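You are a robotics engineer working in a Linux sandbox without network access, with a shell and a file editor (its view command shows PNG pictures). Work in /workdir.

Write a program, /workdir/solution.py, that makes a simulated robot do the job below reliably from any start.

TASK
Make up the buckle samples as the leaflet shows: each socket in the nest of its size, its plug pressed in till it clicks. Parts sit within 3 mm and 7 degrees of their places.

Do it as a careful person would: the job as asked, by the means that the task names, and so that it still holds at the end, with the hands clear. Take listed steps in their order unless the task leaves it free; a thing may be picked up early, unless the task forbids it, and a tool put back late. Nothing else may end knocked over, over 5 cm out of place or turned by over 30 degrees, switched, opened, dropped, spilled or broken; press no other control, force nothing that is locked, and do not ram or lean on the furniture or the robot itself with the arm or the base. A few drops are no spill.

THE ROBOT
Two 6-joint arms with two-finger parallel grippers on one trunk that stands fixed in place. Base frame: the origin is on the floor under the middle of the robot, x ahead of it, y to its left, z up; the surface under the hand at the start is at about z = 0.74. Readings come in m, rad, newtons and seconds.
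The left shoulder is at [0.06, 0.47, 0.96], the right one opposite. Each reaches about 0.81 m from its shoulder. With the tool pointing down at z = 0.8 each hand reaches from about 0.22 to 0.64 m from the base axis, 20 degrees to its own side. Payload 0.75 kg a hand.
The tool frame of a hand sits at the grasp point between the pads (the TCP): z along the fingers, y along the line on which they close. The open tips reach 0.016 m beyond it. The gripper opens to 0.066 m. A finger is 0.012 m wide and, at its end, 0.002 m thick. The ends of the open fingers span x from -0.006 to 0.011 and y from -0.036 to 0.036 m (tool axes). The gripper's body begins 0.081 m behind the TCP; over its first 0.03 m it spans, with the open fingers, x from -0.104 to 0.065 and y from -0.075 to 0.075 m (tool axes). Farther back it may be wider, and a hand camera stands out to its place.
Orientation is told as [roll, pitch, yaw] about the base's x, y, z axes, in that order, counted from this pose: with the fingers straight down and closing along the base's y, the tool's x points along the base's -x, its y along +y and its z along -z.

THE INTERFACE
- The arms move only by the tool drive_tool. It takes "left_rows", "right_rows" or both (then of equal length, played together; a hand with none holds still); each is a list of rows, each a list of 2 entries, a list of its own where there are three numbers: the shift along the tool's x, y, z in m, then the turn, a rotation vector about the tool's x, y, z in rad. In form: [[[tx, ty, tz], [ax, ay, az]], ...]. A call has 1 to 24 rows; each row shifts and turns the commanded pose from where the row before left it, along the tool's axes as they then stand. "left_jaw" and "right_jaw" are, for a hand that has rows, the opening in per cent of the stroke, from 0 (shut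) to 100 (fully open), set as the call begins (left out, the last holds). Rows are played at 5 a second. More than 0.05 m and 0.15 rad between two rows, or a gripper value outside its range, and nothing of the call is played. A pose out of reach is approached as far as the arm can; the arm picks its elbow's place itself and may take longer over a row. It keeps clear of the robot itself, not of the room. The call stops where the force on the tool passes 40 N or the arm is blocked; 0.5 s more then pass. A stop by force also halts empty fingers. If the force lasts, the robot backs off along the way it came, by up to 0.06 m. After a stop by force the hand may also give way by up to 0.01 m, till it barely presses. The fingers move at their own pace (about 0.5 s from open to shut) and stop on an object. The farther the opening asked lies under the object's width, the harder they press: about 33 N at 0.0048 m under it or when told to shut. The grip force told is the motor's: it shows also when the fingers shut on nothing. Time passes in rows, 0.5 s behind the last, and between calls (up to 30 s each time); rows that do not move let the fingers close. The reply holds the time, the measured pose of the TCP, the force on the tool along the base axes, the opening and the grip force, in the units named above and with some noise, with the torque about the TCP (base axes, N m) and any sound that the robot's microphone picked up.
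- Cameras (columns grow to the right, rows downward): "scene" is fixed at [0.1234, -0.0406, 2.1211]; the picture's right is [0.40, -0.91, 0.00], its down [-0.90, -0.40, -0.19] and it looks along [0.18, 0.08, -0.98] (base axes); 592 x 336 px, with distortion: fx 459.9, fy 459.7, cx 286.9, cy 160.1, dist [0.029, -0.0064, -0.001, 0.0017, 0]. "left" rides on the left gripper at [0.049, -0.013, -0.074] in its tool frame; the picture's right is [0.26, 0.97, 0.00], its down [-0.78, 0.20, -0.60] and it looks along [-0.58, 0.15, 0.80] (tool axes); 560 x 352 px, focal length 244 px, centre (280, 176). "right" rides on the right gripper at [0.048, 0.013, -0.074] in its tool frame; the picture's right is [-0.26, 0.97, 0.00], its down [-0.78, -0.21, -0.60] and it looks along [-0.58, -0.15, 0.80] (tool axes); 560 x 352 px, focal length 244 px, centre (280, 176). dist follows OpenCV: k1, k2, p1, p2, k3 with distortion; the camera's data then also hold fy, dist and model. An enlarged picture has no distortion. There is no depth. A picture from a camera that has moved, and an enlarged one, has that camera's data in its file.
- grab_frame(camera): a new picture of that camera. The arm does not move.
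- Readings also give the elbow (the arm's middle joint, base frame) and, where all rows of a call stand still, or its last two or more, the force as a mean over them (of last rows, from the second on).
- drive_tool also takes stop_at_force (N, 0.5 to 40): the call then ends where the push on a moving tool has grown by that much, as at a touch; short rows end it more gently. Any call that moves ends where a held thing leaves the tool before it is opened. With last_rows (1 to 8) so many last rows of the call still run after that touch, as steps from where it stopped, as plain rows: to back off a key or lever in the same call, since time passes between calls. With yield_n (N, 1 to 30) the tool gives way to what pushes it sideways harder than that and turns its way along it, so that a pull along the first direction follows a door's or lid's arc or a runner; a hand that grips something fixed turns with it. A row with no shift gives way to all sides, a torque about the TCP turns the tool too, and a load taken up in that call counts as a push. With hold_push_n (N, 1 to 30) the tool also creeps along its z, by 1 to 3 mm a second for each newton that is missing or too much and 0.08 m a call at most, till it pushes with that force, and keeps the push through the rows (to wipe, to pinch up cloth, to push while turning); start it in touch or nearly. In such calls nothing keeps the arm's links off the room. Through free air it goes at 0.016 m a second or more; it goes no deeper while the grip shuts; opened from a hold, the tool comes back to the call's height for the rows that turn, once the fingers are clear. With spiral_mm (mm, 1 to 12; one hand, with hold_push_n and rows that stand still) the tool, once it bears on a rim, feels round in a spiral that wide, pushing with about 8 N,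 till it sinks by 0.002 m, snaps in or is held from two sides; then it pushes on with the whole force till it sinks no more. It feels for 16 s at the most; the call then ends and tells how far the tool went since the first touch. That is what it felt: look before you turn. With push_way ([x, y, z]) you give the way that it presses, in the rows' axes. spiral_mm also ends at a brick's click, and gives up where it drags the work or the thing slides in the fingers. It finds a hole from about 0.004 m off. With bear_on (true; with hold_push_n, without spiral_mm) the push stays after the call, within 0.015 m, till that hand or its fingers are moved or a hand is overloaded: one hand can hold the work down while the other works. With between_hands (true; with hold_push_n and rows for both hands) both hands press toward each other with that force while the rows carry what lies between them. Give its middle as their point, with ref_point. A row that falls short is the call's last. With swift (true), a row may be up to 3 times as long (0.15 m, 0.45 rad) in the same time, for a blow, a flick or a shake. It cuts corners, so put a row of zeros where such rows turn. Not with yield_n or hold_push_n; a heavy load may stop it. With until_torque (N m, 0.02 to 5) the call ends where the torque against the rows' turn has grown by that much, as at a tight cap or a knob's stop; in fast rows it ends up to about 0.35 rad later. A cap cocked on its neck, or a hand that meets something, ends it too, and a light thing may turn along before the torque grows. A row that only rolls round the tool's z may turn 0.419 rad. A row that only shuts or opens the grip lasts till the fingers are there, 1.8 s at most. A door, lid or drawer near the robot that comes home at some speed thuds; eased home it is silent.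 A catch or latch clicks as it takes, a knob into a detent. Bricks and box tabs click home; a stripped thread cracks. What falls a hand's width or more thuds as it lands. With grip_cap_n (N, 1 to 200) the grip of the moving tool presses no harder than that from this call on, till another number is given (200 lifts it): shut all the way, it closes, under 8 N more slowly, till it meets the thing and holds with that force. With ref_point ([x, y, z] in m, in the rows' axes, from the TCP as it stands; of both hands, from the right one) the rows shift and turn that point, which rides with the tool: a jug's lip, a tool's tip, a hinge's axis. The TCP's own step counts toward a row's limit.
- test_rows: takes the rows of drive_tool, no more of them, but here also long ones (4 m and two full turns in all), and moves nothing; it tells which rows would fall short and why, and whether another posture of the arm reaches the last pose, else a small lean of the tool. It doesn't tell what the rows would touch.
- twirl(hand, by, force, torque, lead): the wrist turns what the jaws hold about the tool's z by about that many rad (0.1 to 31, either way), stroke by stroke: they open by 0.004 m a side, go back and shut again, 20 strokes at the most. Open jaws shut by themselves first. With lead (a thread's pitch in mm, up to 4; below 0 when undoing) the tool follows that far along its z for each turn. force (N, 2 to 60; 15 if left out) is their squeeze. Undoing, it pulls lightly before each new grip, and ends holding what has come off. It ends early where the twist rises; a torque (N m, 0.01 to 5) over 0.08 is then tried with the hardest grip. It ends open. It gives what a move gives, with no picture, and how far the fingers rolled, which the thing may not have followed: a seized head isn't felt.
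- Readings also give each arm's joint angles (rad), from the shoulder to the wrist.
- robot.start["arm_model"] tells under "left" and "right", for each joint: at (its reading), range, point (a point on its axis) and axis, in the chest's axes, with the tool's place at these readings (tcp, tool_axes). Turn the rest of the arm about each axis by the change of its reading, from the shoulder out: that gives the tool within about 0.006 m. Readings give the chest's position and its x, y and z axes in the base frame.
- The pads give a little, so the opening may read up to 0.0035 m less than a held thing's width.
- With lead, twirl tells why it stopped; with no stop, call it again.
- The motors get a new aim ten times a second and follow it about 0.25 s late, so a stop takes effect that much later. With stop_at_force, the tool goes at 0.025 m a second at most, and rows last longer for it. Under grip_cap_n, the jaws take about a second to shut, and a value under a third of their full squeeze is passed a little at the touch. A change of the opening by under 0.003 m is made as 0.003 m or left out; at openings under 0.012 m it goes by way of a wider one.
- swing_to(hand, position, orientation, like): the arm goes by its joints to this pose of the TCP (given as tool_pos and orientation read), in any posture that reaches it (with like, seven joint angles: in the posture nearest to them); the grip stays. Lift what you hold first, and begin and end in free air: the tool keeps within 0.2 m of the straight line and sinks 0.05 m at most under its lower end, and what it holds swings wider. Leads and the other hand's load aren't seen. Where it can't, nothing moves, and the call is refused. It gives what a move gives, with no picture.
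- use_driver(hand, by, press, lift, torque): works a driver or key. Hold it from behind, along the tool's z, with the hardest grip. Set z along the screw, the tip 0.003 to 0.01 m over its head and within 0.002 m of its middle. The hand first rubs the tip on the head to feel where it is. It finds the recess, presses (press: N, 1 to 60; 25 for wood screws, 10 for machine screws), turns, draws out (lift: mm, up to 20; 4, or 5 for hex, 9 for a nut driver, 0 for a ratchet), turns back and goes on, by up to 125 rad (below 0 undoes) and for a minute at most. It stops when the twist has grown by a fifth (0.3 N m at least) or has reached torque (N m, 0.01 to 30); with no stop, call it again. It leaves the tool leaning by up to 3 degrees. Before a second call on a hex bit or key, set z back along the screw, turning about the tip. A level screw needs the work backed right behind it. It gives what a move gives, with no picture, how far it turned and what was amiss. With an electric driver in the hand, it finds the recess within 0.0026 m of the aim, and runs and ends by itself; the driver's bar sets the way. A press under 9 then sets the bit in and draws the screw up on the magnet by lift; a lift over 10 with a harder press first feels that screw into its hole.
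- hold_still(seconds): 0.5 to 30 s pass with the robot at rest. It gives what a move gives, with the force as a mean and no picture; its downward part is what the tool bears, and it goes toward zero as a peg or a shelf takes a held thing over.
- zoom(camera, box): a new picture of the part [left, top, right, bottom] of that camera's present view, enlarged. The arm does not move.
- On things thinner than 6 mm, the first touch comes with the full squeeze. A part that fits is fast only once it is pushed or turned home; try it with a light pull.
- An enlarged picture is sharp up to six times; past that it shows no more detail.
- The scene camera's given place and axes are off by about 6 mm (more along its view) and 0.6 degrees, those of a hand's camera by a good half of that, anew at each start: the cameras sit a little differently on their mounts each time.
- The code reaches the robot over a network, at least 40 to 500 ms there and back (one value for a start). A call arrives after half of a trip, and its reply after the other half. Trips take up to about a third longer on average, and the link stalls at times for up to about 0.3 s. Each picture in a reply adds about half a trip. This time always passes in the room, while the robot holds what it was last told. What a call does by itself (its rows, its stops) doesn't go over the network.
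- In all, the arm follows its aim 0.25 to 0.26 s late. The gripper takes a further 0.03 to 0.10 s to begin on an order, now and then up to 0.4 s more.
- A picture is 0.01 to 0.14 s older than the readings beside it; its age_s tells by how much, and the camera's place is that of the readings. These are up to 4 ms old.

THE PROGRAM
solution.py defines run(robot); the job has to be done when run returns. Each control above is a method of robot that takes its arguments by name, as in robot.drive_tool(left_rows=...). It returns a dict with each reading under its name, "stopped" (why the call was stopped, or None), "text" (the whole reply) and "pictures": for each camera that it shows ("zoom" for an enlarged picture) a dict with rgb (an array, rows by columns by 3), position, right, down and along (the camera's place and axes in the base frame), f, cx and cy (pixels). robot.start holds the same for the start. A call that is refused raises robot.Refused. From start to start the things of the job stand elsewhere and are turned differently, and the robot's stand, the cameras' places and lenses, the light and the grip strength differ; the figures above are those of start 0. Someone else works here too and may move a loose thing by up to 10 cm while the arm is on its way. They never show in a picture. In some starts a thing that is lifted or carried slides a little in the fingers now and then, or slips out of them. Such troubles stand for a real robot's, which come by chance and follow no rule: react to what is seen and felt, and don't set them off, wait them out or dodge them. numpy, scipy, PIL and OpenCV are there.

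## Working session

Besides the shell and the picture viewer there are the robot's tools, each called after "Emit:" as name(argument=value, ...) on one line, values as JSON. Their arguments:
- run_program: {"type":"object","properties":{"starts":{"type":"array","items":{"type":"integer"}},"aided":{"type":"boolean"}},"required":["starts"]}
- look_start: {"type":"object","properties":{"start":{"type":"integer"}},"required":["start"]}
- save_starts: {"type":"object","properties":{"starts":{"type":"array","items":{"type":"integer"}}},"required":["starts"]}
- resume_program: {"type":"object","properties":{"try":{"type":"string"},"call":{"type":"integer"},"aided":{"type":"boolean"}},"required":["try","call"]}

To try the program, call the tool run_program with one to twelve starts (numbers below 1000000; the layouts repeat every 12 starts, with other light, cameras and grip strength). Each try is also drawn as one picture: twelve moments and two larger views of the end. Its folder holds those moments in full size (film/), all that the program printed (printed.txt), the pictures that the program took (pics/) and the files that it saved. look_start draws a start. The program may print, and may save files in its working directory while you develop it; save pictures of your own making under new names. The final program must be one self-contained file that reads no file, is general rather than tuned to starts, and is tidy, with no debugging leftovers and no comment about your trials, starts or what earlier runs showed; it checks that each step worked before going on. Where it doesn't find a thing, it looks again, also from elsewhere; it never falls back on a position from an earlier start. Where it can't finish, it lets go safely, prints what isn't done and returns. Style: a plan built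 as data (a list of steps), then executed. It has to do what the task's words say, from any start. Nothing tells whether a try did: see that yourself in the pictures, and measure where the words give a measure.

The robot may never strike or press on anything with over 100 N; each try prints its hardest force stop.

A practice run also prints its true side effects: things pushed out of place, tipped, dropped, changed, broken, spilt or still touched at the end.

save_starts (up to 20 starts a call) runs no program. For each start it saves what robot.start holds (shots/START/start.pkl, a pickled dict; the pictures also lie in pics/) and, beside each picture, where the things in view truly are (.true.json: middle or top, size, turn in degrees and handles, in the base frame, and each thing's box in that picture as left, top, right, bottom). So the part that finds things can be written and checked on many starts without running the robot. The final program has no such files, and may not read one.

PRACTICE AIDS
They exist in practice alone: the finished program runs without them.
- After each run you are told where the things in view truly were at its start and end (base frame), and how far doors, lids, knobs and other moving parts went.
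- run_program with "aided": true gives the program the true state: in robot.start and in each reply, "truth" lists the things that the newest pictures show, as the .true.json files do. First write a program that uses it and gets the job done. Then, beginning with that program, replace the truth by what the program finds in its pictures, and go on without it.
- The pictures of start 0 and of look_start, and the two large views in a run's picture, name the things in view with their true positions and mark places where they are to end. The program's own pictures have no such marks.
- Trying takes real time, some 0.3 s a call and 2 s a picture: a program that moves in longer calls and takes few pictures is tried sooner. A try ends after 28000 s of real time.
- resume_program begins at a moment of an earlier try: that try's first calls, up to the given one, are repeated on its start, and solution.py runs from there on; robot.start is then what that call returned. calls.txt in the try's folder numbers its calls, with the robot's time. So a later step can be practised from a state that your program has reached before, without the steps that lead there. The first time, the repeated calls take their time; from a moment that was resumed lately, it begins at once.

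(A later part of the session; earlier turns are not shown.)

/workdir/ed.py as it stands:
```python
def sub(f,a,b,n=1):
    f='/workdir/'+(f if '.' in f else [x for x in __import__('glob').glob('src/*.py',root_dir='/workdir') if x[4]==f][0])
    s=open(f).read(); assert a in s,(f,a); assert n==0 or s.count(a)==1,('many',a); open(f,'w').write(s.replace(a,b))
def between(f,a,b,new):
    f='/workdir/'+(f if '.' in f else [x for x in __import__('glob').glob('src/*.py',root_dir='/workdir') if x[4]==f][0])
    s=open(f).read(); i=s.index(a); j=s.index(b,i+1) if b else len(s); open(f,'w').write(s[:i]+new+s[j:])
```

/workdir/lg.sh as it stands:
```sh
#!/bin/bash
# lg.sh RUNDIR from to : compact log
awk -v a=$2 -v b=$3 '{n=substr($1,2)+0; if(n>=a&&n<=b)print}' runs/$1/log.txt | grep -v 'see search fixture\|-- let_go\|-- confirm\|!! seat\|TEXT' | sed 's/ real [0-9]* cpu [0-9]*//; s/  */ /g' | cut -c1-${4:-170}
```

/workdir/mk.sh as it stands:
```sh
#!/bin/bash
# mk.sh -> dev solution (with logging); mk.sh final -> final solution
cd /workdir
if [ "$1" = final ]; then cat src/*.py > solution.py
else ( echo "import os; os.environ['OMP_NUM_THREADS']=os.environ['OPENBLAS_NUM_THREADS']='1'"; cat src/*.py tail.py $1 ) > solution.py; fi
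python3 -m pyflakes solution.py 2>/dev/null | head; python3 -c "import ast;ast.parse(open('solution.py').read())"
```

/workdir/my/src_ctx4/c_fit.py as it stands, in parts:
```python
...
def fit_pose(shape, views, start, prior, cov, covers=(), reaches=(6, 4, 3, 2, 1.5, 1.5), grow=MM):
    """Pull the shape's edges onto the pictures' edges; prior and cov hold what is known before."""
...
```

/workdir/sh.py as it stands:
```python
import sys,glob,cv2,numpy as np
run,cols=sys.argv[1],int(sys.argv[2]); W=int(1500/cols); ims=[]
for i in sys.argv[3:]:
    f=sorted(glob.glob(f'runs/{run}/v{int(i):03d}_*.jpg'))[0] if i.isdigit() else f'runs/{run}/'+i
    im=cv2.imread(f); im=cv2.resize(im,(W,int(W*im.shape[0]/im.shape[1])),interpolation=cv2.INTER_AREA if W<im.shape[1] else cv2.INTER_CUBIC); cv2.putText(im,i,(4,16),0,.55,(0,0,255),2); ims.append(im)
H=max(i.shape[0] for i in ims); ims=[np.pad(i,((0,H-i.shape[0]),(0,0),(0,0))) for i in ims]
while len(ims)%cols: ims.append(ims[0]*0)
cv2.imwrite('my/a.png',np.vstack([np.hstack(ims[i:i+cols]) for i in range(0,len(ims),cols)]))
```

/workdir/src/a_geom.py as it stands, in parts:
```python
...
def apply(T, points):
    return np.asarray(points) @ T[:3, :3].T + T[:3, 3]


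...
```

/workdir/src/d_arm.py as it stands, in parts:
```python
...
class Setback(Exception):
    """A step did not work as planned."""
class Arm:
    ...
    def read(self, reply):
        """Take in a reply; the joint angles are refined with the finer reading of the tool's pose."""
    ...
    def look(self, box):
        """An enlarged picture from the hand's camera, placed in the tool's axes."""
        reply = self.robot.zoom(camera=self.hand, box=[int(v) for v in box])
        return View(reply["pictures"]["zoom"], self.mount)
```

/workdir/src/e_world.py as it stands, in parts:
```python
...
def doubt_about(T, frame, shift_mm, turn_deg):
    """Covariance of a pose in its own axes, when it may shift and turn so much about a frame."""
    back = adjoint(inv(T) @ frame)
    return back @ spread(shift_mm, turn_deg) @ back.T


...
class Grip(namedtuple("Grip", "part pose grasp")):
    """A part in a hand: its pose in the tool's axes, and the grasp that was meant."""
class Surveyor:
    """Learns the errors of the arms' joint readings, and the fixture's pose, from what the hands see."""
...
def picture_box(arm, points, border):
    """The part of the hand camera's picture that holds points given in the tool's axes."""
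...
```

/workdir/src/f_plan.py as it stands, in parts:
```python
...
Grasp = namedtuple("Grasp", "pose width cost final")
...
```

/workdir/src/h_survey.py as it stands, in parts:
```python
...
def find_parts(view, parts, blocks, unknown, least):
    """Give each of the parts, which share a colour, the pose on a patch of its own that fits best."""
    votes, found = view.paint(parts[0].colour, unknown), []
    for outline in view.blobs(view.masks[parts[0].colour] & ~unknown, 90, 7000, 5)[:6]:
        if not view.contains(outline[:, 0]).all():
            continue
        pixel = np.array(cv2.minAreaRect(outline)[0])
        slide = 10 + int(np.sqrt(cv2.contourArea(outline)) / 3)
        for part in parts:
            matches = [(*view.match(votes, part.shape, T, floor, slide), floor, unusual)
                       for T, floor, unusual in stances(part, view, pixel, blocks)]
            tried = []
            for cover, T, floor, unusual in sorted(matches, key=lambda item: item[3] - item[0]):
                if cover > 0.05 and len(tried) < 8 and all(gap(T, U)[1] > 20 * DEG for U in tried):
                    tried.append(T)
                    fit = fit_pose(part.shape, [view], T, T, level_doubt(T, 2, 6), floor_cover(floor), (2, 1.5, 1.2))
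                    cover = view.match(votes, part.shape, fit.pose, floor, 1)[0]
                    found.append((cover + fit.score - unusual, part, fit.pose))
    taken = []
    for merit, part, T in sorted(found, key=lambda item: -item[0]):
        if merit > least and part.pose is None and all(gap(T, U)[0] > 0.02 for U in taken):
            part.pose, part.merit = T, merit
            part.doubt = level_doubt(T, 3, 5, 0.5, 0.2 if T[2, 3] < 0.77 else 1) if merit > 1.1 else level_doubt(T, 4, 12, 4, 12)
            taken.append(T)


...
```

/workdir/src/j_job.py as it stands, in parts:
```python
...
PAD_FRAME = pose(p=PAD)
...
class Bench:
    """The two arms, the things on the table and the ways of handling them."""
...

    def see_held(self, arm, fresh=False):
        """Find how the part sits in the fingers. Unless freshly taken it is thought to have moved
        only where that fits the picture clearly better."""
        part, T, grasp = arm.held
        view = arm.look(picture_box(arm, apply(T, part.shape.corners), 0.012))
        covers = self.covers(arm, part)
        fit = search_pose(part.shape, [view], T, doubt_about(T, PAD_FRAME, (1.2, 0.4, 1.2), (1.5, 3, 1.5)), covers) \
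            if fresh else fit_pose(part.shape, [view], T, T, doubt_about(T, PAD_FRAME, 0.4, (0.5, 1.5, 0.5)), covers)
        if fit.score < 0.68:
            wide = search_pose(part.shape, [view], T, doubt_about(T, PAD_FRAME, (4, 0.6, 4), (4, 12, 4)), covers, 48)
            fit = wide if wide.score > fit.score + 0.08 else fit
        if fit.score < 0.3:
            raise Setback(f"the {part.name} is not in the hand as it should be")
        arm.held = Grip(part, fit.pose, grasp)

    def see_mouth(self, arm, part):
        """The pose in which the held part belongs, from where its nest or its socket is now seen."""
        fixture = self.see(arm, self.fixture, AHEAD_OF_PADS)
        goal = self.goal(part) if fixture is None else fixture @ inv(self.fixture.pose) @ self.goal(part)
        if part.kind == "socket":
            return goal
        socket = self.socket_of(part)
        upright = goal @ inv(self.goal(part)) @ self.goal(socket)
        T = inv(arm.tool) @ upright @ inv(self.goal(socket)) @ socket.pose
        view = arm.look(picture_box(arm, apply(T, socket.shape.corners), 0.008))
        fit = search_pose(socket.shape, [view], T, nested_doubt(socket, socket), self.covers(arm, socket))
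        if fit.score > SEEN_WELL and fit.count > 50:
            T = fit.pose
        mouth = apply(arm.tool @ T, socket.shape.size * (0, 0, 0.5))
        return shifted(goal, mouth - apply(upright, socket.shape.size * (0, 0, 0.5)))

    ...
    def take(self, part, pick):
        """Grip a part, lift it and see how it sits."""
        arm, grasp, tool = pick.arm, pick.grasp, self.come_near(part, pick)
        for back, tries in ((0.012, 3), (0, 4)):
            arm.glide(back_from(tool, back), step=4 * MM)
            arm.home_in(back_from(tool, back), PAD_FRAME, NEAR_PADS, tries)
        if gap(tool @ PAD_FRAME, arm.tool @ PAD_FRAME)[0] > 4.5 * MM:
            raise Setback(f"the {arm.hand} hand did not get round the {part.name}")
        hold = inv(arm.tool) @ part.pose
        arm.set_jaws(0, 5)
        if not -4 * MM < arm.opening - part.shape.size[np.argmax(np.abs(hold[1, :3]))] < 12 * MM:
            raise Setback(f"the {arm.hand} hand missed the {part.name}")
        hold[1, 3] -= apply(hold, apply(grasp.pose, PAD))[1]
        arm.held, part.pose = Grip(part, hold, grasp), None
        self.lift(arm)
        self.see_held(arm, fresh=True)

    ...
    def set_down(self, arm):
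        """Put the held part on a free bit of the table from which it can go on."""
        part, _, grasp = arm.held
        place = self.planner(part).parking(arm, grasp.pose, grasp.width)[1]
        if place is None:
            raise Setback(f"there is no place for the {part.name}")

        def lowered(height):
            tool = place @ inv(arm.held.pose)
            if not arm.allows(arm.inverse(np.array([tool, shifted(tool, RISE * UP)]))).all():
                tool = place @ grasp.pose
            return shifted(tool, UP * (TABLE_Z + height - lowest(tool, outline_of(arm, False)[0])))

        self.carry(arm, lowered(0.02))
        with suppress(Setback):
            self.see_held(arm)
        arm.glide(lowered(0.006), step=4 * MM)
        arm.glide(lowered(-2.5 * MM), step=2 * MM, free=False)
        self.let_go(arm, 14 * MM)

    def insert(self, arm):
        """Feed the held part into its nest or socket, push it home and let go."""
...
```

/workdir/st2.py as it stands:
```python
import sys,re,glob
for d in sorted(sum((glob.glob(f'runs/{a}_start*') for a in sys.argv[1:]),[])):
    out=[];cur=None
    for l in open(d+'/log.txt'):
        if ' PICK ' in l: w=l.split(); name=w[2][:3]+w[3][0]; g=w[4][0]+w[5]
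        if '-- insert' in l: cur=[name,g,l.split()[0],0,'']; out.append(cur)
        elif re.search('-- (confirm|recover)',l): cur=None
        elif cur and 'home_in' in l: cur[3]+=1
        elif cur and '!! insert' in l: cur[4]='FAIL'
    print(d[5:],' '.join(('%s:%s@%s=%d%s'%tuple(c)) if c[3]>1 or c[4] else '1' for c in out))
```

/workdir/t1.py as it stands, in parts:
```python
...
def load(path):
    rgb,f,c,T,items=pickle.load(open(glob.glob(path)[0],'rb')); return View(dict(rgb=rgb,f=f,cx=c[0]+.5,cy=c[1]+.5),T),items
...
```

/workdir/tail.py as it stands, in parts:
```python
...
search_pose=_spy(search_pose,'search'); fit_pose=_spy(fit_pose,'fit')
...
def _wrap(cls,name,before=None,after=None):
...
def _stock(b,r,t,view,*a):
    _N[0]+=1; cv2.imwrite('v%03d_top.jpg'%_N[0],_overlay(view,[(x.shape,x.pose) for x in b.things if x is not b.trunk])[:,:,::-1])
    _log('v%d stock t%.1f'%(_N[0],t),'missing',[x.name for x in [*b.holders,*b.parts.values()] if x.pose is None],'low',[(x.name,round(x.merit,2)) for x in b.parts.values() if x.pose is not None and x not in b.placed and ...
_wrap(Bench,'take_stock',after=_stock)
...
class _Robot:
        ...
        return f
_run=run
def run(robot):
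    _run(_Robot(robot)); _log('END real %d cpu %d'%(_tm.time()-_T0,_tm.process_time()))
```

```bash
cd /workdir; cat > my/edit4.py <<'E'
import sys; sys.path.insert(0,'/workdir')
from ed import *
between('j','    def see_held','    def see_mouth','''    def see_held(self, arm):
        """Find how the part sits in the fingers. It is thought to have moved far only where that fits
        the picture clearly better."""
        part, T, grasp = arm.held
        view = arm.look(picture_box(arm, apply(T, part.shape.corners), 0.012))
        covers = self.covers(arm, part)
        fit = fit_pose(part.shape, [view], T, T, doubt_about(T, PAD_FRAME, (0.7, 0.4, 0.7), (0.8, 2, 0.8)), covers)
        for play in (1, 2):
            doubt = doubt_about(T, PAD_FRAME, (2 * play, 0.6, 2 * play), play * np.array([2, 6, 2]))
            wide = search_pose(part.shape, [view], T, doubt, covers, 32 * play, 10)
            fit = wide if wide.score > fit.score + 0.04 else fit
            if fit.score > 0.7:
                break
        if fit.score < 0.3:
            raise Setback(f"the {part.name} is not in the hand as it should be")
        arm.held = Grip(part, fit.pose, grasp)

''')
sub('j','self.see_held(arm, fresh=True)','self.see_held(arm)')
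sub('h','if merit > 1.1 else','if merit > 0.97 else')
sub('tail.py',"getattr(x,'merit',2)<1.2","getattr(x,'merit',2)<1.02")
sub('tail.py',"round(x.merit,2)","'%.2f'%x.merit")
sub('tail.py','_run=run\n','''def _save(b,*a):
    allt=[b.fixture,b.leaflet,*b.holders,*b.parts.values()]
    _pk.dump(dict(things={t.name:(t.pose,t.doubt) for t in allt},sets={k:[p.name for p in getattr(b,k)] for k in('placed','latched','done')},cov=b.surveyor.cov,shown=b.fixture_in_scene,
      arms=[dict(offsets=x.offsets,command=x.command,mount=x.mount,reply={k:v for k,v in x.reply.items() if k!='pictures'},held=x.held and (x.held.part.name,x.held.pose,tuple(x.held.grasp))) for x in b.arms]),open('state%d.pkl'%_C[0],'wb'))
for _n in ('insert','move','finish','set_down'): _wrap(Bench,_n,before=_save)
def _restore(robot,folder,call):
    s=_pk.load(open(f'/workdir/runs/{folder}/state{call}.pkl','rb')); r=_Robot(robot); r.start=_pk.load(open(f'/workdir/runs/{folder}/start.pkl','rb'))
    b=Bench(r); _C[0]=call
    for t in [b.fixture,b.leaflet,*b.holders,*b.parts.values()]: t.pose,t.doubt=s['things'][t.name]
    for k,v in s['sets'].items(): setattr(b,k,{b.parts[n] for n in v})
    for x,d in zip(b.arms,s['arms']):
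        x.offsets,x.command,x.mount=d['offsets'],d['command'],d['mount']; x.read(d['reply']); x.held=d['held'] and Grip(b.parts[d['held'][0]],d['held'][1],Grasp(*d['held'][2]))
    b.surveyor=Surveyor(b.arms,b.fixture); b.surveyor.cov=s['cov']; b.fixture_in_scene=s['shown']
    return b
_run=run
''')
sub('tail.py','    _run(_Robot(robot));',"    _pk.dump(dict(robot.start),open('start.pkl','wb')); _run(_Robot(robot));")
E
python3 my/edit4.py; ./mk.sh; du -sh runs; df -h . | tail -1; head -12 runs/032_start7/calls.txt; sed -n 340,346p runs/032_start7/calls.txt | cut -c1-100
```

```text
2.8G	runs
/dev/vda        252G  4.2G   77G   6% /
1 2.2 s swing_to
2 4.1 s swing_to
3 4.3 s zoom
4 4.7 s zoom
5 5.0 s zoom
6 5.4 s zoom
7 5.7 s zoom
8 6.1 s zoom
9 6.5 s zoom
10 6.8 s zoom
11 8.0 s zoom
12 8.3 s zoom
340 594.4 s drive_tool
341 595.9 s drive_tool
342 597.9 s drive_tool
343 600.8 s drive_tool
344 601.0 s zoom
345 603.4 s drive_tool
346 609.0 s drive_tool
```

Emit:
run_program(starts=[13,14,16,17,18,21,22,23], aided=true)

```text
start 13: the program ran to its end; ended at 898 s after 644 calls; force stops 0; side effects: none; picture: runs/033_start13/film.png
truly, at the start (base frame, m): white buckle socket middle [0.572, 0.309, 0.76], turned 37.0 degrees; red buckle socket middle [0.651, -0.044, 0.761], turned -126.0 degrees; blue buckle socket middle [0.417, 0.047, 0.762], turned 42.0 degrees; green buckle socket middle [0.371, 0.083, 0.764], turned -86.0 degrees; black buckle socket middle [0.632, 0.269, 0.766], turned 72.0 degrees; white buckle plug middle [0.396, -0.315, 0.745], turned 135.0 degrees; red buckle plug middle [0.477, -0.071, 0.746], turned -5.0 degrees; blue buckle plug middle [0.677, -0.28, 0.778], turned -86.0 degrees; green buckle plug middle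 [0.533, -0.289, 0.777], turned -86.0 degrees; black buckle plug middle [0.629, -0.283, 0.774], turned -86.0 degrees; socket holder middle [0.551, 0.195, 0.748], turned -90.0 degrees; plug holder middle [0.581, -0.286, 0.758], turned -86.0 degrees
truly, at the end (base frame, m): white buckle socket middle [0.542, 0.081, 0.77], turned 90.0 degrees; red buckle socket middle [0.542, 0.03, 0.771], turned 89.0 degrees; blue buckle socket middle [0.542, -0.029, 0.772], turned 90.0 degrees; green buckle socket middle [0.542, -0.092, 0.774], turned -90.0 degrees; black buckle socket middle [0.542, -0.166, 0.776], turned 90.0 degrees; white buckle plug middle [0.542, 0.081, 0.79], turned 89.0 degrees; red buckle plug middle [0.542, 0.03, 0.791], turned 89.0 degrees; blue buckle plug middle [0.542, -0.029, 0.792], turned -89.0 degrees; green buckle plug middle [0.542, -0.092, 0.793], turned -90.0 degrees; black buckle plug middle [0.542, -0.166, 0.796], turned -90.0 degrees
All five buckles are made up.

start 14: the program ran to its end; ended at 880 s after 588 calls; force stops 0; side effects: none; picture: runs/033_start14/film.png
truly, at the start (base frame, m): white buckle socket middle [0.607, 0.077, 0.76], turned -16.0 degrees; red buckle socket middle [0.388, 0.151, 0.761], turned -53.0 degrees; blue buckle socket middle [0.458, 0.097, 0.762], turned -90.0 degrees; green buckle socket middle [0.643, 0.026, 0.764], turned -9.0 degrees; black buckle socket middle [0.329, 0.273, 0.766], turned 25.0 degrees; white buckle plug middle [0.706, -0.212, 0.745], turned -85.0 degrees; red buckle plug middle [0.354, -0.006, 0.746], turned 29.0 degrees; blue buckle plug middle [0.561, -0.257, 0.778], turned -74.0 degrees; green buckle plug middle [0.422, -0.295, 0.777],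 turned -74.0 degrees; black buckle plug middle [0.514, -0.27, 0.774], turned -74.0 degrees; socket holder middle [0.551, 0.245, 0.748], turned -90.0 degrees; plug holder middle [0.468, -0.282, 0.758], turned -74.0 degrees
truly, at the end (base frame, m): white buckle socket middle [0.542, 0.131, 0.77], turned -90.0 degrees; red buckle socket middle [0.542, 0.08, 0.771], turned 90.0 degrees; blue buckle socket middle [0.542, 0.022, 0.772], turned -90.0 degrees; green buckle socket middle [0.542, -0.042, 0.774], turned 90.0 degrees; black buckle socket middle [0.542, -0.116, 0.776], turned -90.0 degrees; white buckle plug middle [0.542, 0.131, 0.79], turned 90.0 degrees; red buckle plug middle [0.542, 0.08, 0.791], turned 89.0 degrees; blue buckle plug middle [0.542, 0.022, 0.792], turned -90.0 degrees; green buckle plug middle [0.542, -0.042, 0.793], turned 90.0 degrees; black buckle plug middle [0.542, -0.116, 0.796], turned -90.0 degrees
All five buckles are made up.

start 16: the program ran to its end; ended at 1073 s after 539 calls; force stops 0; side effects: none; picture: runs/033_start16/film.png
truly, at the start (base frame, m): white buckle socket middle [0.609, 0.065, 0.76], turned -110.0 degrees; red buckle socket middle [0.377, 0.191, 0.761], turned -99.0 degrees; blue buckle socket middle [0.51, 0.368, 0.762], turned -158.0 degrees; green buckle socket middle [0.617, -0.029, 0.764], turned -41.0 degrees; black buckle socket middle [0.472, -0.004, 0.766], turned 112.0 degrees; white buckle plug middle [0.483, -0.102, 0.745], turned 175.0 degrees; red buckle plug middle [0.463, -0.361, 0.746], turned -88.0 degrees; blue buckle plug middle [0.589, -0.244, 0.778], turned -77.0 degrees; green buckle plug middle [0.449, -0.278, 0.777], turned -77.0 degrees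; black buckle plug middle [0.542, -0.255, 0.774], turned -77.0 degrees; plug holder middle [0.495, -0.267, 0.758], turned -77.0 degrees
truly, at the end (base frame, m): white buckle socket middle [0.542, 0.131, 0.77], turned -90.0 degrees; red buckle socket middle [0.542, 0.08, 0.771], turned -90.0 degrees; blue buckle socket middle [0.542, 0.021, 0.772], turned 90.0 degrees; green buckle socket middle [0.542, -0.042, 0.774], turned -90.0 degrees; black buckle socket middle [0.542, -0.116, 0.776], turned 90.0 degrees; white buckle plug middle [0.542, 0.131, 0.79], turned 90.0 degrees; red buckle plug middle [0.542, 0.08, 0.791], turned -90.0 degrees; blue buckle plug middle [0.542, 0.021, 0.792], turned -91.0 degrees; green buckle plug middle [0.542, -0.042, 0.793], turned 90.0 degrees; black buckle plug middle [0.542, -0.116, 0.796], turned -91.0 degrees
All five buckles are made up.

start 17: the program ran to its end; ended at 601 s after 342 calls; force stops 0; side effects: none; picture: runs/033_start17/film.png
truly, at the start (base frame, m): white buckle socket middle [0.445, -0.025, 0.76], turned 40.0 degrees; red buckle socket middle [0.638, 0.007, 0.761], turned -44.0 degrees; blue buckle socket middle [0.344, 0.075, 0.762], turned 176.0 degrees; green buckle socket middle [0.613, 0.09, 0.764], turned 107.0 degrees; black buckle socket middle [0.287, 0.212, 0.766], turned -26.0 degrees; white buckle plug middle [0.491, -0.271, 0.745], turned 85.0 degrees; red buckle plug middle [0.422, 0.107, 0.746], turned 121.0 degrees; blue buckle plug middle [0.66, -0.174, 0.778], turned -90.0 degrees; green buckle plug middle [0.516, -0.174, 0.777], turned -90.0 degrees; black buckle plug middle [0.612, -0.174, 0.774], turned -90.0 degrees; plug holder middle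 [0.564, -0.174, 0.758], turned -90.0 degrees; socket holder middle [0.551, 0.295, 0.748], turned -90.0 degrees
truly, at the end (base frame, m): white buckle socket middle [0.542, 0.181, 0.77], turned 90.0 degrees; red buckle socket middle [0.542, 0.129, 0.771], turned -90.0 degrees; blue buckle socket middle [0.344, 0.075, 0.762], turned 176.0 degrees; green buckle socket middle [0.613, 0.09, 0.764], turned 107.0 degrees; black buckle socket middle [0.287, 0.212, 0.766], turned -26.0 degrees; white buckle plug middle [0.542, 0.181, 0.79], turned 90.0 degrees; red buckle plug middle [0.454, 0.128, 0.746], turned 138.0 degrees; blue buckle plug middle [0.66, -0.174, 0.778], turned -90.0 degrees; green buckle plug middle [0.516, -0.174, 0.777], turned -90.0 degrees; black buckle plug middle [0.612, -0.174, 0.774], turned -90.0 degrees
Setback at the red plug into its socket: the red plug is not in its place.
Setback at the red plug into its socket: the red plug is not in its place.
Setback at the red plug into its socket: the red socket is out of reach.
Setback at the red plug into its socket: the red socket is out of reach.
Setback at the red plug into its socket: the red socket is out of reach.
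Setback at the red plug into its socket: the red socket is out of reach.
Not done: the red plug into its socket; the blue socket into the 32 mm nest; the blue plug into its socket; the green socket into the 38 mm nest; the green plug into its socket; the black socket into the 50 mm nest; the black plug into its socket; clearing the hands.

start 18: the program ran to its end; ended at 1019 s after 588 calls; force stops 0; side effects: none; picture: runs/033_start18/film.png
truly, at the start (base frame, m): white buckle socket middle [0.61, 0.13, 0.76], turned 150.0 degrees; red buckle socket middle [0.671, 0.15, 0.761], turned 143.0 degrees; blue buckle socket middle [0.463, 0.028, 0.762], turned -54.0 degrees; green buckle socket middle [0.37, 0.273, 0.764], turned 132.0 degrees; black buckle socket middle [0.352, 0.129, 0.766], turned 31.0 degrees; white buckle plug middle [0.383, -0.27, 0.745], turned 10.0 degrees; red buckle plug middle [0.431, -0.096, 0.746], turned -7.0 degrees; blue buckle plug middle [0.645, -0.193, 0.778], turned -65.0 degrees; green buckle plug middle [0.515, -0.255, 0.777], turned -65.0 degrees; black buckle plug middle [0.602, -0.214, 0.774], turned -65.0 degrees; socket holder middle [0.551, 0.245, 0.748], turned -90.0 degrees; plug holder middle [0.559, -0.234, 0.758], turned -65.0 degrees
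truly, at the end (base frame, m): white buckle socket middle [0.542, 0.131, 0.77], turned 90.0 degrees; red buckle socket middle [0.542, 0.079, 0.771], turned 90.0 degrees; blue buckle socket middle [0.542, 0.022, 0.772], turned -90.0 degrees; green buckle socket middle [0.542, -0.042, 0.774], turned -90.0 degrees; black buckle socket middle [0.542, -0.116, 0.776], turned 90.0 degrees; white buckle plug middle [0.542, 0.131, 0.79], turned 90.0 degrees; red buckle plug middle [0.542, 0.079, 0.791], turned 90.0 degrees; blue buckle plug middle [0.542, 0.022, 0.792], turned -90.0 degrees; green buckle plug middle [0.542, -0.042, 0.793], turned -90.0 degrees; black buckle plug middle [0.542, -0.116, 0.796], turned -90.0 degrees
All five buckles are made up.

start 21: the program ran to its end; ended at 1083 s after 582 calls; force stops 0; side effects: none; picture: runs/033_start21/film.png
truly, at the start (base frame, m): white buckle socket middle [0.476, 0.266, 0.76], turned 179.0 degrees; red buckle socket middle [0.597, 0.3, 0.761], turned 127.0 degrees; blue buckle socket middle [0.358, 0.261, 0.762], turned 176.0 degrees; green buckle socket middle [0.408, 0.143, 0.764], turned -155.0 degrees; black buckle socket middle [0.593, 0.098, 0.766], turned -87.0 degrees; white buckle plug middle [0.45, -0.174, 0.745], turned -60.0 degrees; red buckle plug middle [0.432, -0.094, 0.746], turned -103.0 degrees; blue buckle plug middle [0.641, -0.369, 0.778], turned -119.0 degrees; green buckle plug middle [0.515, -0.3, 0.777], turned -119.0 degrees; black buckle plug middle [0.599, -0.346, 0.774], turned -119.0 degrees; socket holder middle [0.551, 0.195, 0.748], turned -90.0 degrees
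truly, at the end (base frame, m): white buckle socket middle [0.542, 0.081, 0.77], turned -90.0 degrees; red buckle socket middle [0.542, 0.03, 0.771], turned 90.0 degrees; blue buckle socket middle [0.542, -0.028, 0.772], turned -90.0 degrees; green buckle socket middle [0.542, -0.093, 0.774], turned -90.0 degrees; black buckle socket middle [0.542, -0.166, 0.776], turned -90.0 degrees; white buckle plug middle [0.542, 0.081, 0.79], turned 89.0 degrees; red buckle plug middle [0.542, 0.03, 0.791], turned 90.0 degrees; blue buckle plug middle [0.542, -0.028, 0.792], turned -90.0 degrees; green buckle plug middle [0.542, -0.093, 0.793], turned -90.0 degrees; black buckle plug middle [0.542, -0.166, 0.796], turned -90.0 degrees
All five buckles are made up.

start 22: the program ran to its end; ended at 814 s after 546 calls; force stops 0; side effects: none; picture: runs/033_start22/film.png
truly, at the start (base frame, m): white buckle socket middle [0.427, -0.109, 0.76], turned 36.0 degrees; red buckle socket middle [0.348, 0.151, 0.761], turned -126.0 degrees; blue buckle socket middle [0.454, 0.091, 0.762], turned -60.0 degrees; green buckle socket middle [0.29, 0.151, 0.764], turned -110.0 degrees; black buckle socket middle [0.628, -0.13, 0.766], turned 4.0 degrees; white buckle plug middle [0.498, -0.231, 0.745], turned -91.0 degrees; red buckle plug middle [0.387, -0.218, 0.746], turned 34.0 degrees; blue buckle plug middle [0.61, -0.351, 0.778], turned -101.0 degrees; green buckle plug middle [0.468, -0.323, 0.777], turned -101.0 degrees; black buckle plug middle [0.563, -0.342, 0.774], turned -101.0 degrees; plug holder middle [0.515, -0.332, 0.758], turned -101.0 degrees; socket holder middle [0.551, 0.195, 0.748], turned -90.0 degrees
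truly, at the end (base frame, m): white buckle socket middle [0.542, 0.081, 0.77], turned 90.0 degrees; red buckle socket middle [0.542, 0.03, 0.771], turned 90.0 degrees; blue buckle socket middle [0.542, -0.028, 0.772], turned -90.0 degrees; green buckle socket middle [0.542, -0.093, 0.774], turned -90.0 degrees; black buckle socket middle [0.542, -0.166, 0.776], turned 90.0 degrees; white buckle plug middle [0.542, 0.081, 0.79], turned 90.0 degrees; red buckle plug middle [0.542, 0.03, 0.791], turned 90.0 degrees; blue buckle plug middle [0.542, -0.028, 0.792], turned -90.0 degrees; green buckle plug middle [0.542, -0.093, 0.793], turned -90.0 degrees; black buckle plug middle [0.542, -0.166, 0.796], turned -90.0 degrees
All five buckles are made up.

start 23: the program ran to its end; ended at 1052 s after 631 calls; force stops 0; side effects: none; picture: runs/033_start23/film.png
truly, at the start (base frame, m): white buckle socket middle [0.309, 0.193, 0.76], turned 27.0 degrees; red buckle socket middle [0.401, 0.06, 0.761], turned -25.0 degrees; blue buckle socket middle [0.447, -0.023, 0.762], turned 112.0 degrees; green buckle socket middle [0.657, 0.1, 0.764], turned 96.0 degrees; black buckle socket middle [0.447, 0.156, 0.766], turned -166.0 degrees; white buckle plug middle [0.389, -0.117, 0.745], turned -157.0 degrees; red buckle plug middle [0.515, -0.275, 0.746], turned -84.0 degrees; blue buckle plug middle [0.683, -0.159, 0.778], turned -82.0 degrees; green buckle plug middle [0.54, -0.18, 0.777], turned -82.0 degrees; black buckle plug middle [0.635, -0.166, 0.774], turned -82.0 degrees; plug holder middle [0.588, -0.173, 0.758], turned -82.0 degrees; socket holder middle [0.551, 0.295, 0.748], turned -90.0 degrees
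truly, at the end (base frame, m): white buckle socket middle [0.542, 0.181, 0.77], turned 90.0 degrees; red buckle socket middle [0.542, 0.13, 0.771], turned -91.0 degrees; blue buckle socket middle [0.542, 0.072, 0.772], turned 90.0 degrees; green buckle socket middle [0.542, 0.007, 0.774], turned 90.0 degrees; black buckle socket middle [0.542, -0.066, 0.776], turned 90.0 degrees; white buckle plug middle [0.542, 0.181, 0.79], turned 90.0 degrees; red buckle plug middle [0.542, 0.13, 0.791], turned 89.0 degrees; blue buckle plug middle [0.542, 0.072, 0.792], turned -90.0 degrees; green buckle plug middle [0.542, 0.007, 0.793], turned -91.0 degrees; black buckle plug middle [0.542, -0.066, 0.796], turned -90.0 degrees
All five buckles are made up.
```

```bash
cd /workdir; python3 st2.py 033; n=$(grep -n "PICK red plug" runs/033_start17/log.txt | head -1 | cut -d: -f2 | cut -d' ' -f1 | tr -d c); ./lg.sh 033_start17 $n 400 150 | grep -v "see_held search\|home_in" | tail -75
```

```text
033_start13 1 whip:lE@c139=2 1 1 1 1 1 1 1 1
033_start14 1 1 reds:lF@c208=2 1 1 blup:rF@c361=2 1 1 1 1
033_start16 1 1 1 1 1 1 gres:rE@c382=2 1 1 blap:rF@c511=2
033_start17 1 whip:lE@c139=2 1 redp:lE@c266=5
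033_start18 1 1 1 1 1 1 1 1 1 1
033_start21 1 whip:lE@c130=4 1 1 1 1 1 grep:rE@c442=2 1 1
033_start22 1 1 1 redp:lE@c241=2 1 1 1 1 1 1
033_start23 1 1 1 1 1 blup:lE@c386=3 1 1 1 1
c277 v90 see_mouth search red socket 0.75 112 [-0.6 0.3 0.9 | -1.2 -0.2 -0.0]
c280 TRUE red socket [0.544 0.129 0.771] -90.0 tilt 11
c280 forced [ 2. -0. -3.] miss [-1. -5.4 0.7] read [-8.5, 5.8, 12.6] 
c281 TRUE red socket [0.542 0.129 0.771] -90.0 tilt 0
c283 v91 see_held fit red plug 0.80 495 [0.0 -0.0 0.0 | 0.0 -0.0 0.1]
c285 v94 see_mouth search red socket 0.71 47 [-0.1 0.6 0.8 | -1.4 0.1 -0.0]
c288 TRUE red socket [0.544 0.129 0.771] -90.0 tilt 10
c288 forced [ 2. -0. -3.] miss [-0.7 -6.3 1.4] read [-6.6, 5.7, 12.7] 
c289 TRUE red socket [0.542 0.13 0.771] -90.0 tilt 0
c291 v95 see_held fit red plug 0.81 496 [0.0 -0.1 -0.0 | -0.0 0.0 0.1]
c293 v98 see_mouth search red socket 0.69 97 [-0.2 0.7 0.8 | -2.2 0.0 -0.0]
c295 TRUE red socket [0.544 0.129 0.771] -90.0 tilt 10
c295 forced [ 2. -0. -3.] miss [-0.7 -4.2 0.7] read [-8.3, 5.7, 11.4] 
c296 TRUE red socket [0.542 0.13 0.771] -90.0 tilt 0
c298 v99 see_held fit red plug 0.81 496 [-0.0 0.1 0.0 | 0.1 -0.1 0.1]
c300 v102 see_mouth search red socket 0.79 58 [-0.4 0.5 0.7 | -1.6 -0.1 -0.0]
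c304 TRUE red socket [0.544 0.129 0.771] -90.0 tilt 11
c304 forced [ 2. -0. -3.] miss [-0.9 -6.2 0.5] read [-8.2, 5.1, 11.5] 
c307 v103 see_held fit red plug 0.80 496 [0.0 0.0 -0.0 | 0.1 0.0 0.1]
c309 v106 see_mouth search red socket 0.44 38 [-0.1 0.2 0.3 | -0.4 -0.0 -0.0]
c312 forced [ 2. -0. -3.] miss [ -1. 3.7 -12.4] read [-11.7, 6.5, 7.9] 
c313 forced [-0. -0. -4.] miss [ 1.3 4. -24.3] read [-12.8, 10.1, 13.8] 
c314 forced [ -0. -0. -10.] miss [ 1.1 3. -24.5] read [-15.6, 11.2, 20.6] 
c315 forced [ -0. -0. -15.] miss [ 0.8 2.9 -24.6] read [-11.0, 6.2, 22.0] 
c316 forced [ -0. -0. -20.] miss [ 0.7 2.9 -24.8] read [-10.3, 4.6, 25.4] 
c317 forced [ -0. -0. -25.] miss [ 0.7 2.8 -25. ] read [-9.5, 3.2, 28.8] 
c318 forced [ -0. -0. -30.] miss [ 0.6 2.7 -25.3] read [-12.5, 7.9, 36.6] 
c320 TRUE red plug [0.454 0.128 0.746] 138.0 tilt 90
c320 jaws 41.8 -> 41.8, 0 N
c323 v108 see search red plug 0.37 263 [-4.5 -2.3 -3.3 | 3.8 -0.4 0.4]
c323 !! confirm Setback the red plug is not in its place
c323 !! insert Setback the red plug is not in its place
c323 !! insert Setback the red plug is not in its place
c323 !! move Setback the red plug is not in its place
c323 -- recover
c324 jaws 49.8 -> 49.7, 0 N
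c325 -- seat red plug
c325 -- seat red socket
c325 -- finish
c325 PICK red plug left E skew40 op+0 [10 lo q 0.86 0.97 -0.02 1.14 0.09] fetch c0.0 t0.0 at [0.538 0.13 0.794] up 2
c330 v110 see search red plug 0.37 314 [-0.6 1.0 0.7 | 1.7 -0.1 -0.1]
c330 !! confirm Setback the red plug is not in its place
c330 !! finish Setback the red plug is not in its place
c330 !! finish Setback the red plug is not in its place
c330 -- recover
c331 jaws 73.9 -> 65.9, 0 N
c332 -- seat red plug
c332 -- seat red socket
c332 -- finish
c332 !! finish Setback the red socket is out of reach
c332 !! finish Setback the red socket is out of reach
c332 -- recover
c333 jaws 73.9 -> 65.9, 0 N
c334 -- seat red plug
c334 -- seat red socket
c334 -- finish
c334 !! finish Setback the red socket is out of reach
c334 !! finish Setback the red socket is out of reach
c334 -- recover
c335 jaws 73.9 -> 65.9, 0 N
c336 -- seat red plug
c336 -- seat red socket
c336 -- finish
c336 !! finish Setback the red socket is out of reach
c336 !! finish Setback the red socket is out of reach
c336 -- recover
c337 jaws 73.9 -> 65.9, 0 N
c338 -- seat red plug
c338 -- seat red socket
c338 -- finish
c338 !! finish Setback the red socket is out of reach
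c338 !! finish Setback the red socket is out of reach
c338 -- recover
c339 jaws 73.9 -> 65.9, 0 N
c342 END
```

```bash
cd /workdir; python3 sh.py 033_start17 3 103 105 106 107 108 110; grep -n "^c30[4-9]\|^c31" runs/033_start17/trace.txt | cut -d: -f2 | head -12
```

```text
c304 l 19 q -0.850 0.808 1.684 1.988 0.937 -2.538 p 0.542 0.144 0.831 F -8 5 12 w 33.8
c305 l 4 q -0.848 0.789 1.684 1.963 0.918 -2.510 p 0.543 0.144 0.836 F 2 -3 -8 w 33.8
c306 l 4 q -0.859 0.771 1.716 1.962 0.930 -2.519 p 0.535 0.146 0.839 F 7 -7 -7 w 33.8
c310 l 2 q -0.860 0.778 1.717 1.972 0.934 -2.536 p 0.534 0.145 0.836 F 2 -2 3 w 33.8
c311 l 2 q -0.860 0.782 1.717 1.972 0.934 -2.536 p 0.534 0.145 0.834 F -1 1 4 w 33.8
c312 l 19 q -0.864 0.819 1.702 1.974 0.932 -2.548 p 0.532 0.144 0.817 F -12 6 8 w 33.8
c313 l 8 q -0.883 0.901 1.691 2.042 1.075 -2.644 p 0.528 0.147 0.804 F -13 10 14 w 33.8
c314 l 5 q -0.881 0.904 1.686 2.042 1.077 -2.646 p 0.529 0.147 0.804 F -16 11 21 w 33.8
c315 l 5 q -0.883 0.906 1.684 2.042 1.077 -2.646 p 0.529 0.147 0.804 F -11 6 22 w 33.8
c316 l 5 q -0.883 0.906 1.684 2.042 1.075 -2.646 p 0.529 0.146 0.804 F -10 5 25 w 33.8
c317 l 5 q -0.881 0.906 1.684 2.042 1.075 -2.646 p 0.529 0.146 0.804 F -10 3 29 w 33.8
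c318 l 5 q -0.881 0.906 1.684 2.044 1.073 -2.648 p 0.529 0.146 0.803 F -12 8 37 w 33.8
```

View /workdir/my/a.png

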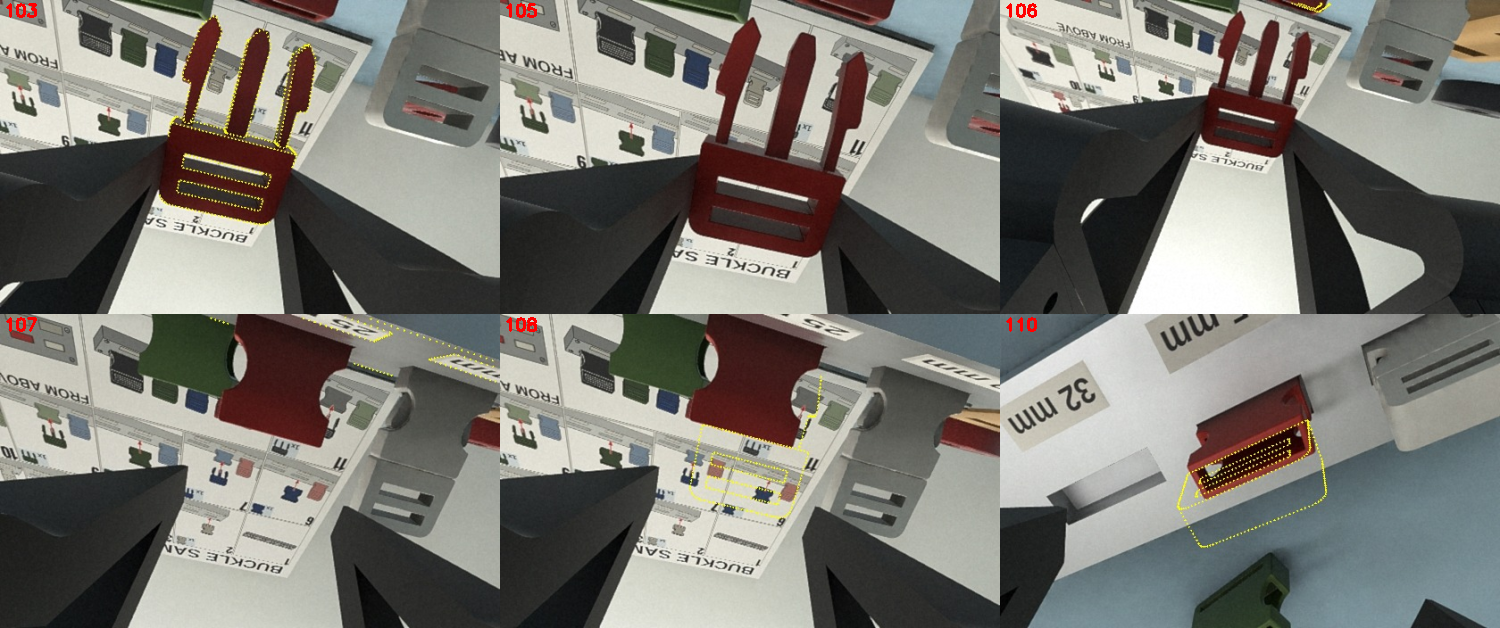

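```bash
cd /workdir; ls; wc -l src/*.py tail.py; cat mk.sh
```

```text
__pycache__
build.sh
dev.py
e1.py
e10.py
e11.py
e12.py
e13.py
e2.py
e3.py
e4.py
e5.py
e6.py
e7.py
e8.py
e9.py
ed.py
g.py
kin.py
lg.sh
m1.py
m2.py
m3.py
m4.py
m5.py
m6.py
m7.py
m8.py
m9.py
mk.sh
my
ortho.py
p1.py
p2.py
p3.py
p4.py
pics
plot.py
pm.py
pm2.py
runs
sh.py
sheet.py
shots
solution.py
src
st1.py
st2.py
start0
t1.py
t10.py
t11.py
t12.py
t13.py
t2.py
t3.py
t4.py
t5.py
t6.py
t7.py
t8.py
t9.py
tail.py
x.py
x2.py
    88 src/a_geom.py
   178 src/b_shapes.py
   194 src/c_fit.py
   181 src/d_arm.py
   107 src/e_world.py
   288 src/f_plan.py
    89 src/g_travel.py
   207 src/h_survey.py
    74 src/i_feed.py
   500 src/j_job.py
   115 tail.py
  2021 total
#!/bin/bash
# mk.sh -> dev solution (with logging); mk.sh final -> final solution
cd /workdir
if [ "$1" = final ]; then cat src/*.py > solution.py
else ( echo "import os; os.environ['OMP_NUM_THREADS']=os.environ['OPENBLAS_NUM_THREADS']='1'"; cat src/*.py tail.py $1 ) > solution.py; fi
python3 -m pyflakes solution.py 2>/dev/null | head; python3 -c "import ast;ast.parse(open('solution.py').read())"
```

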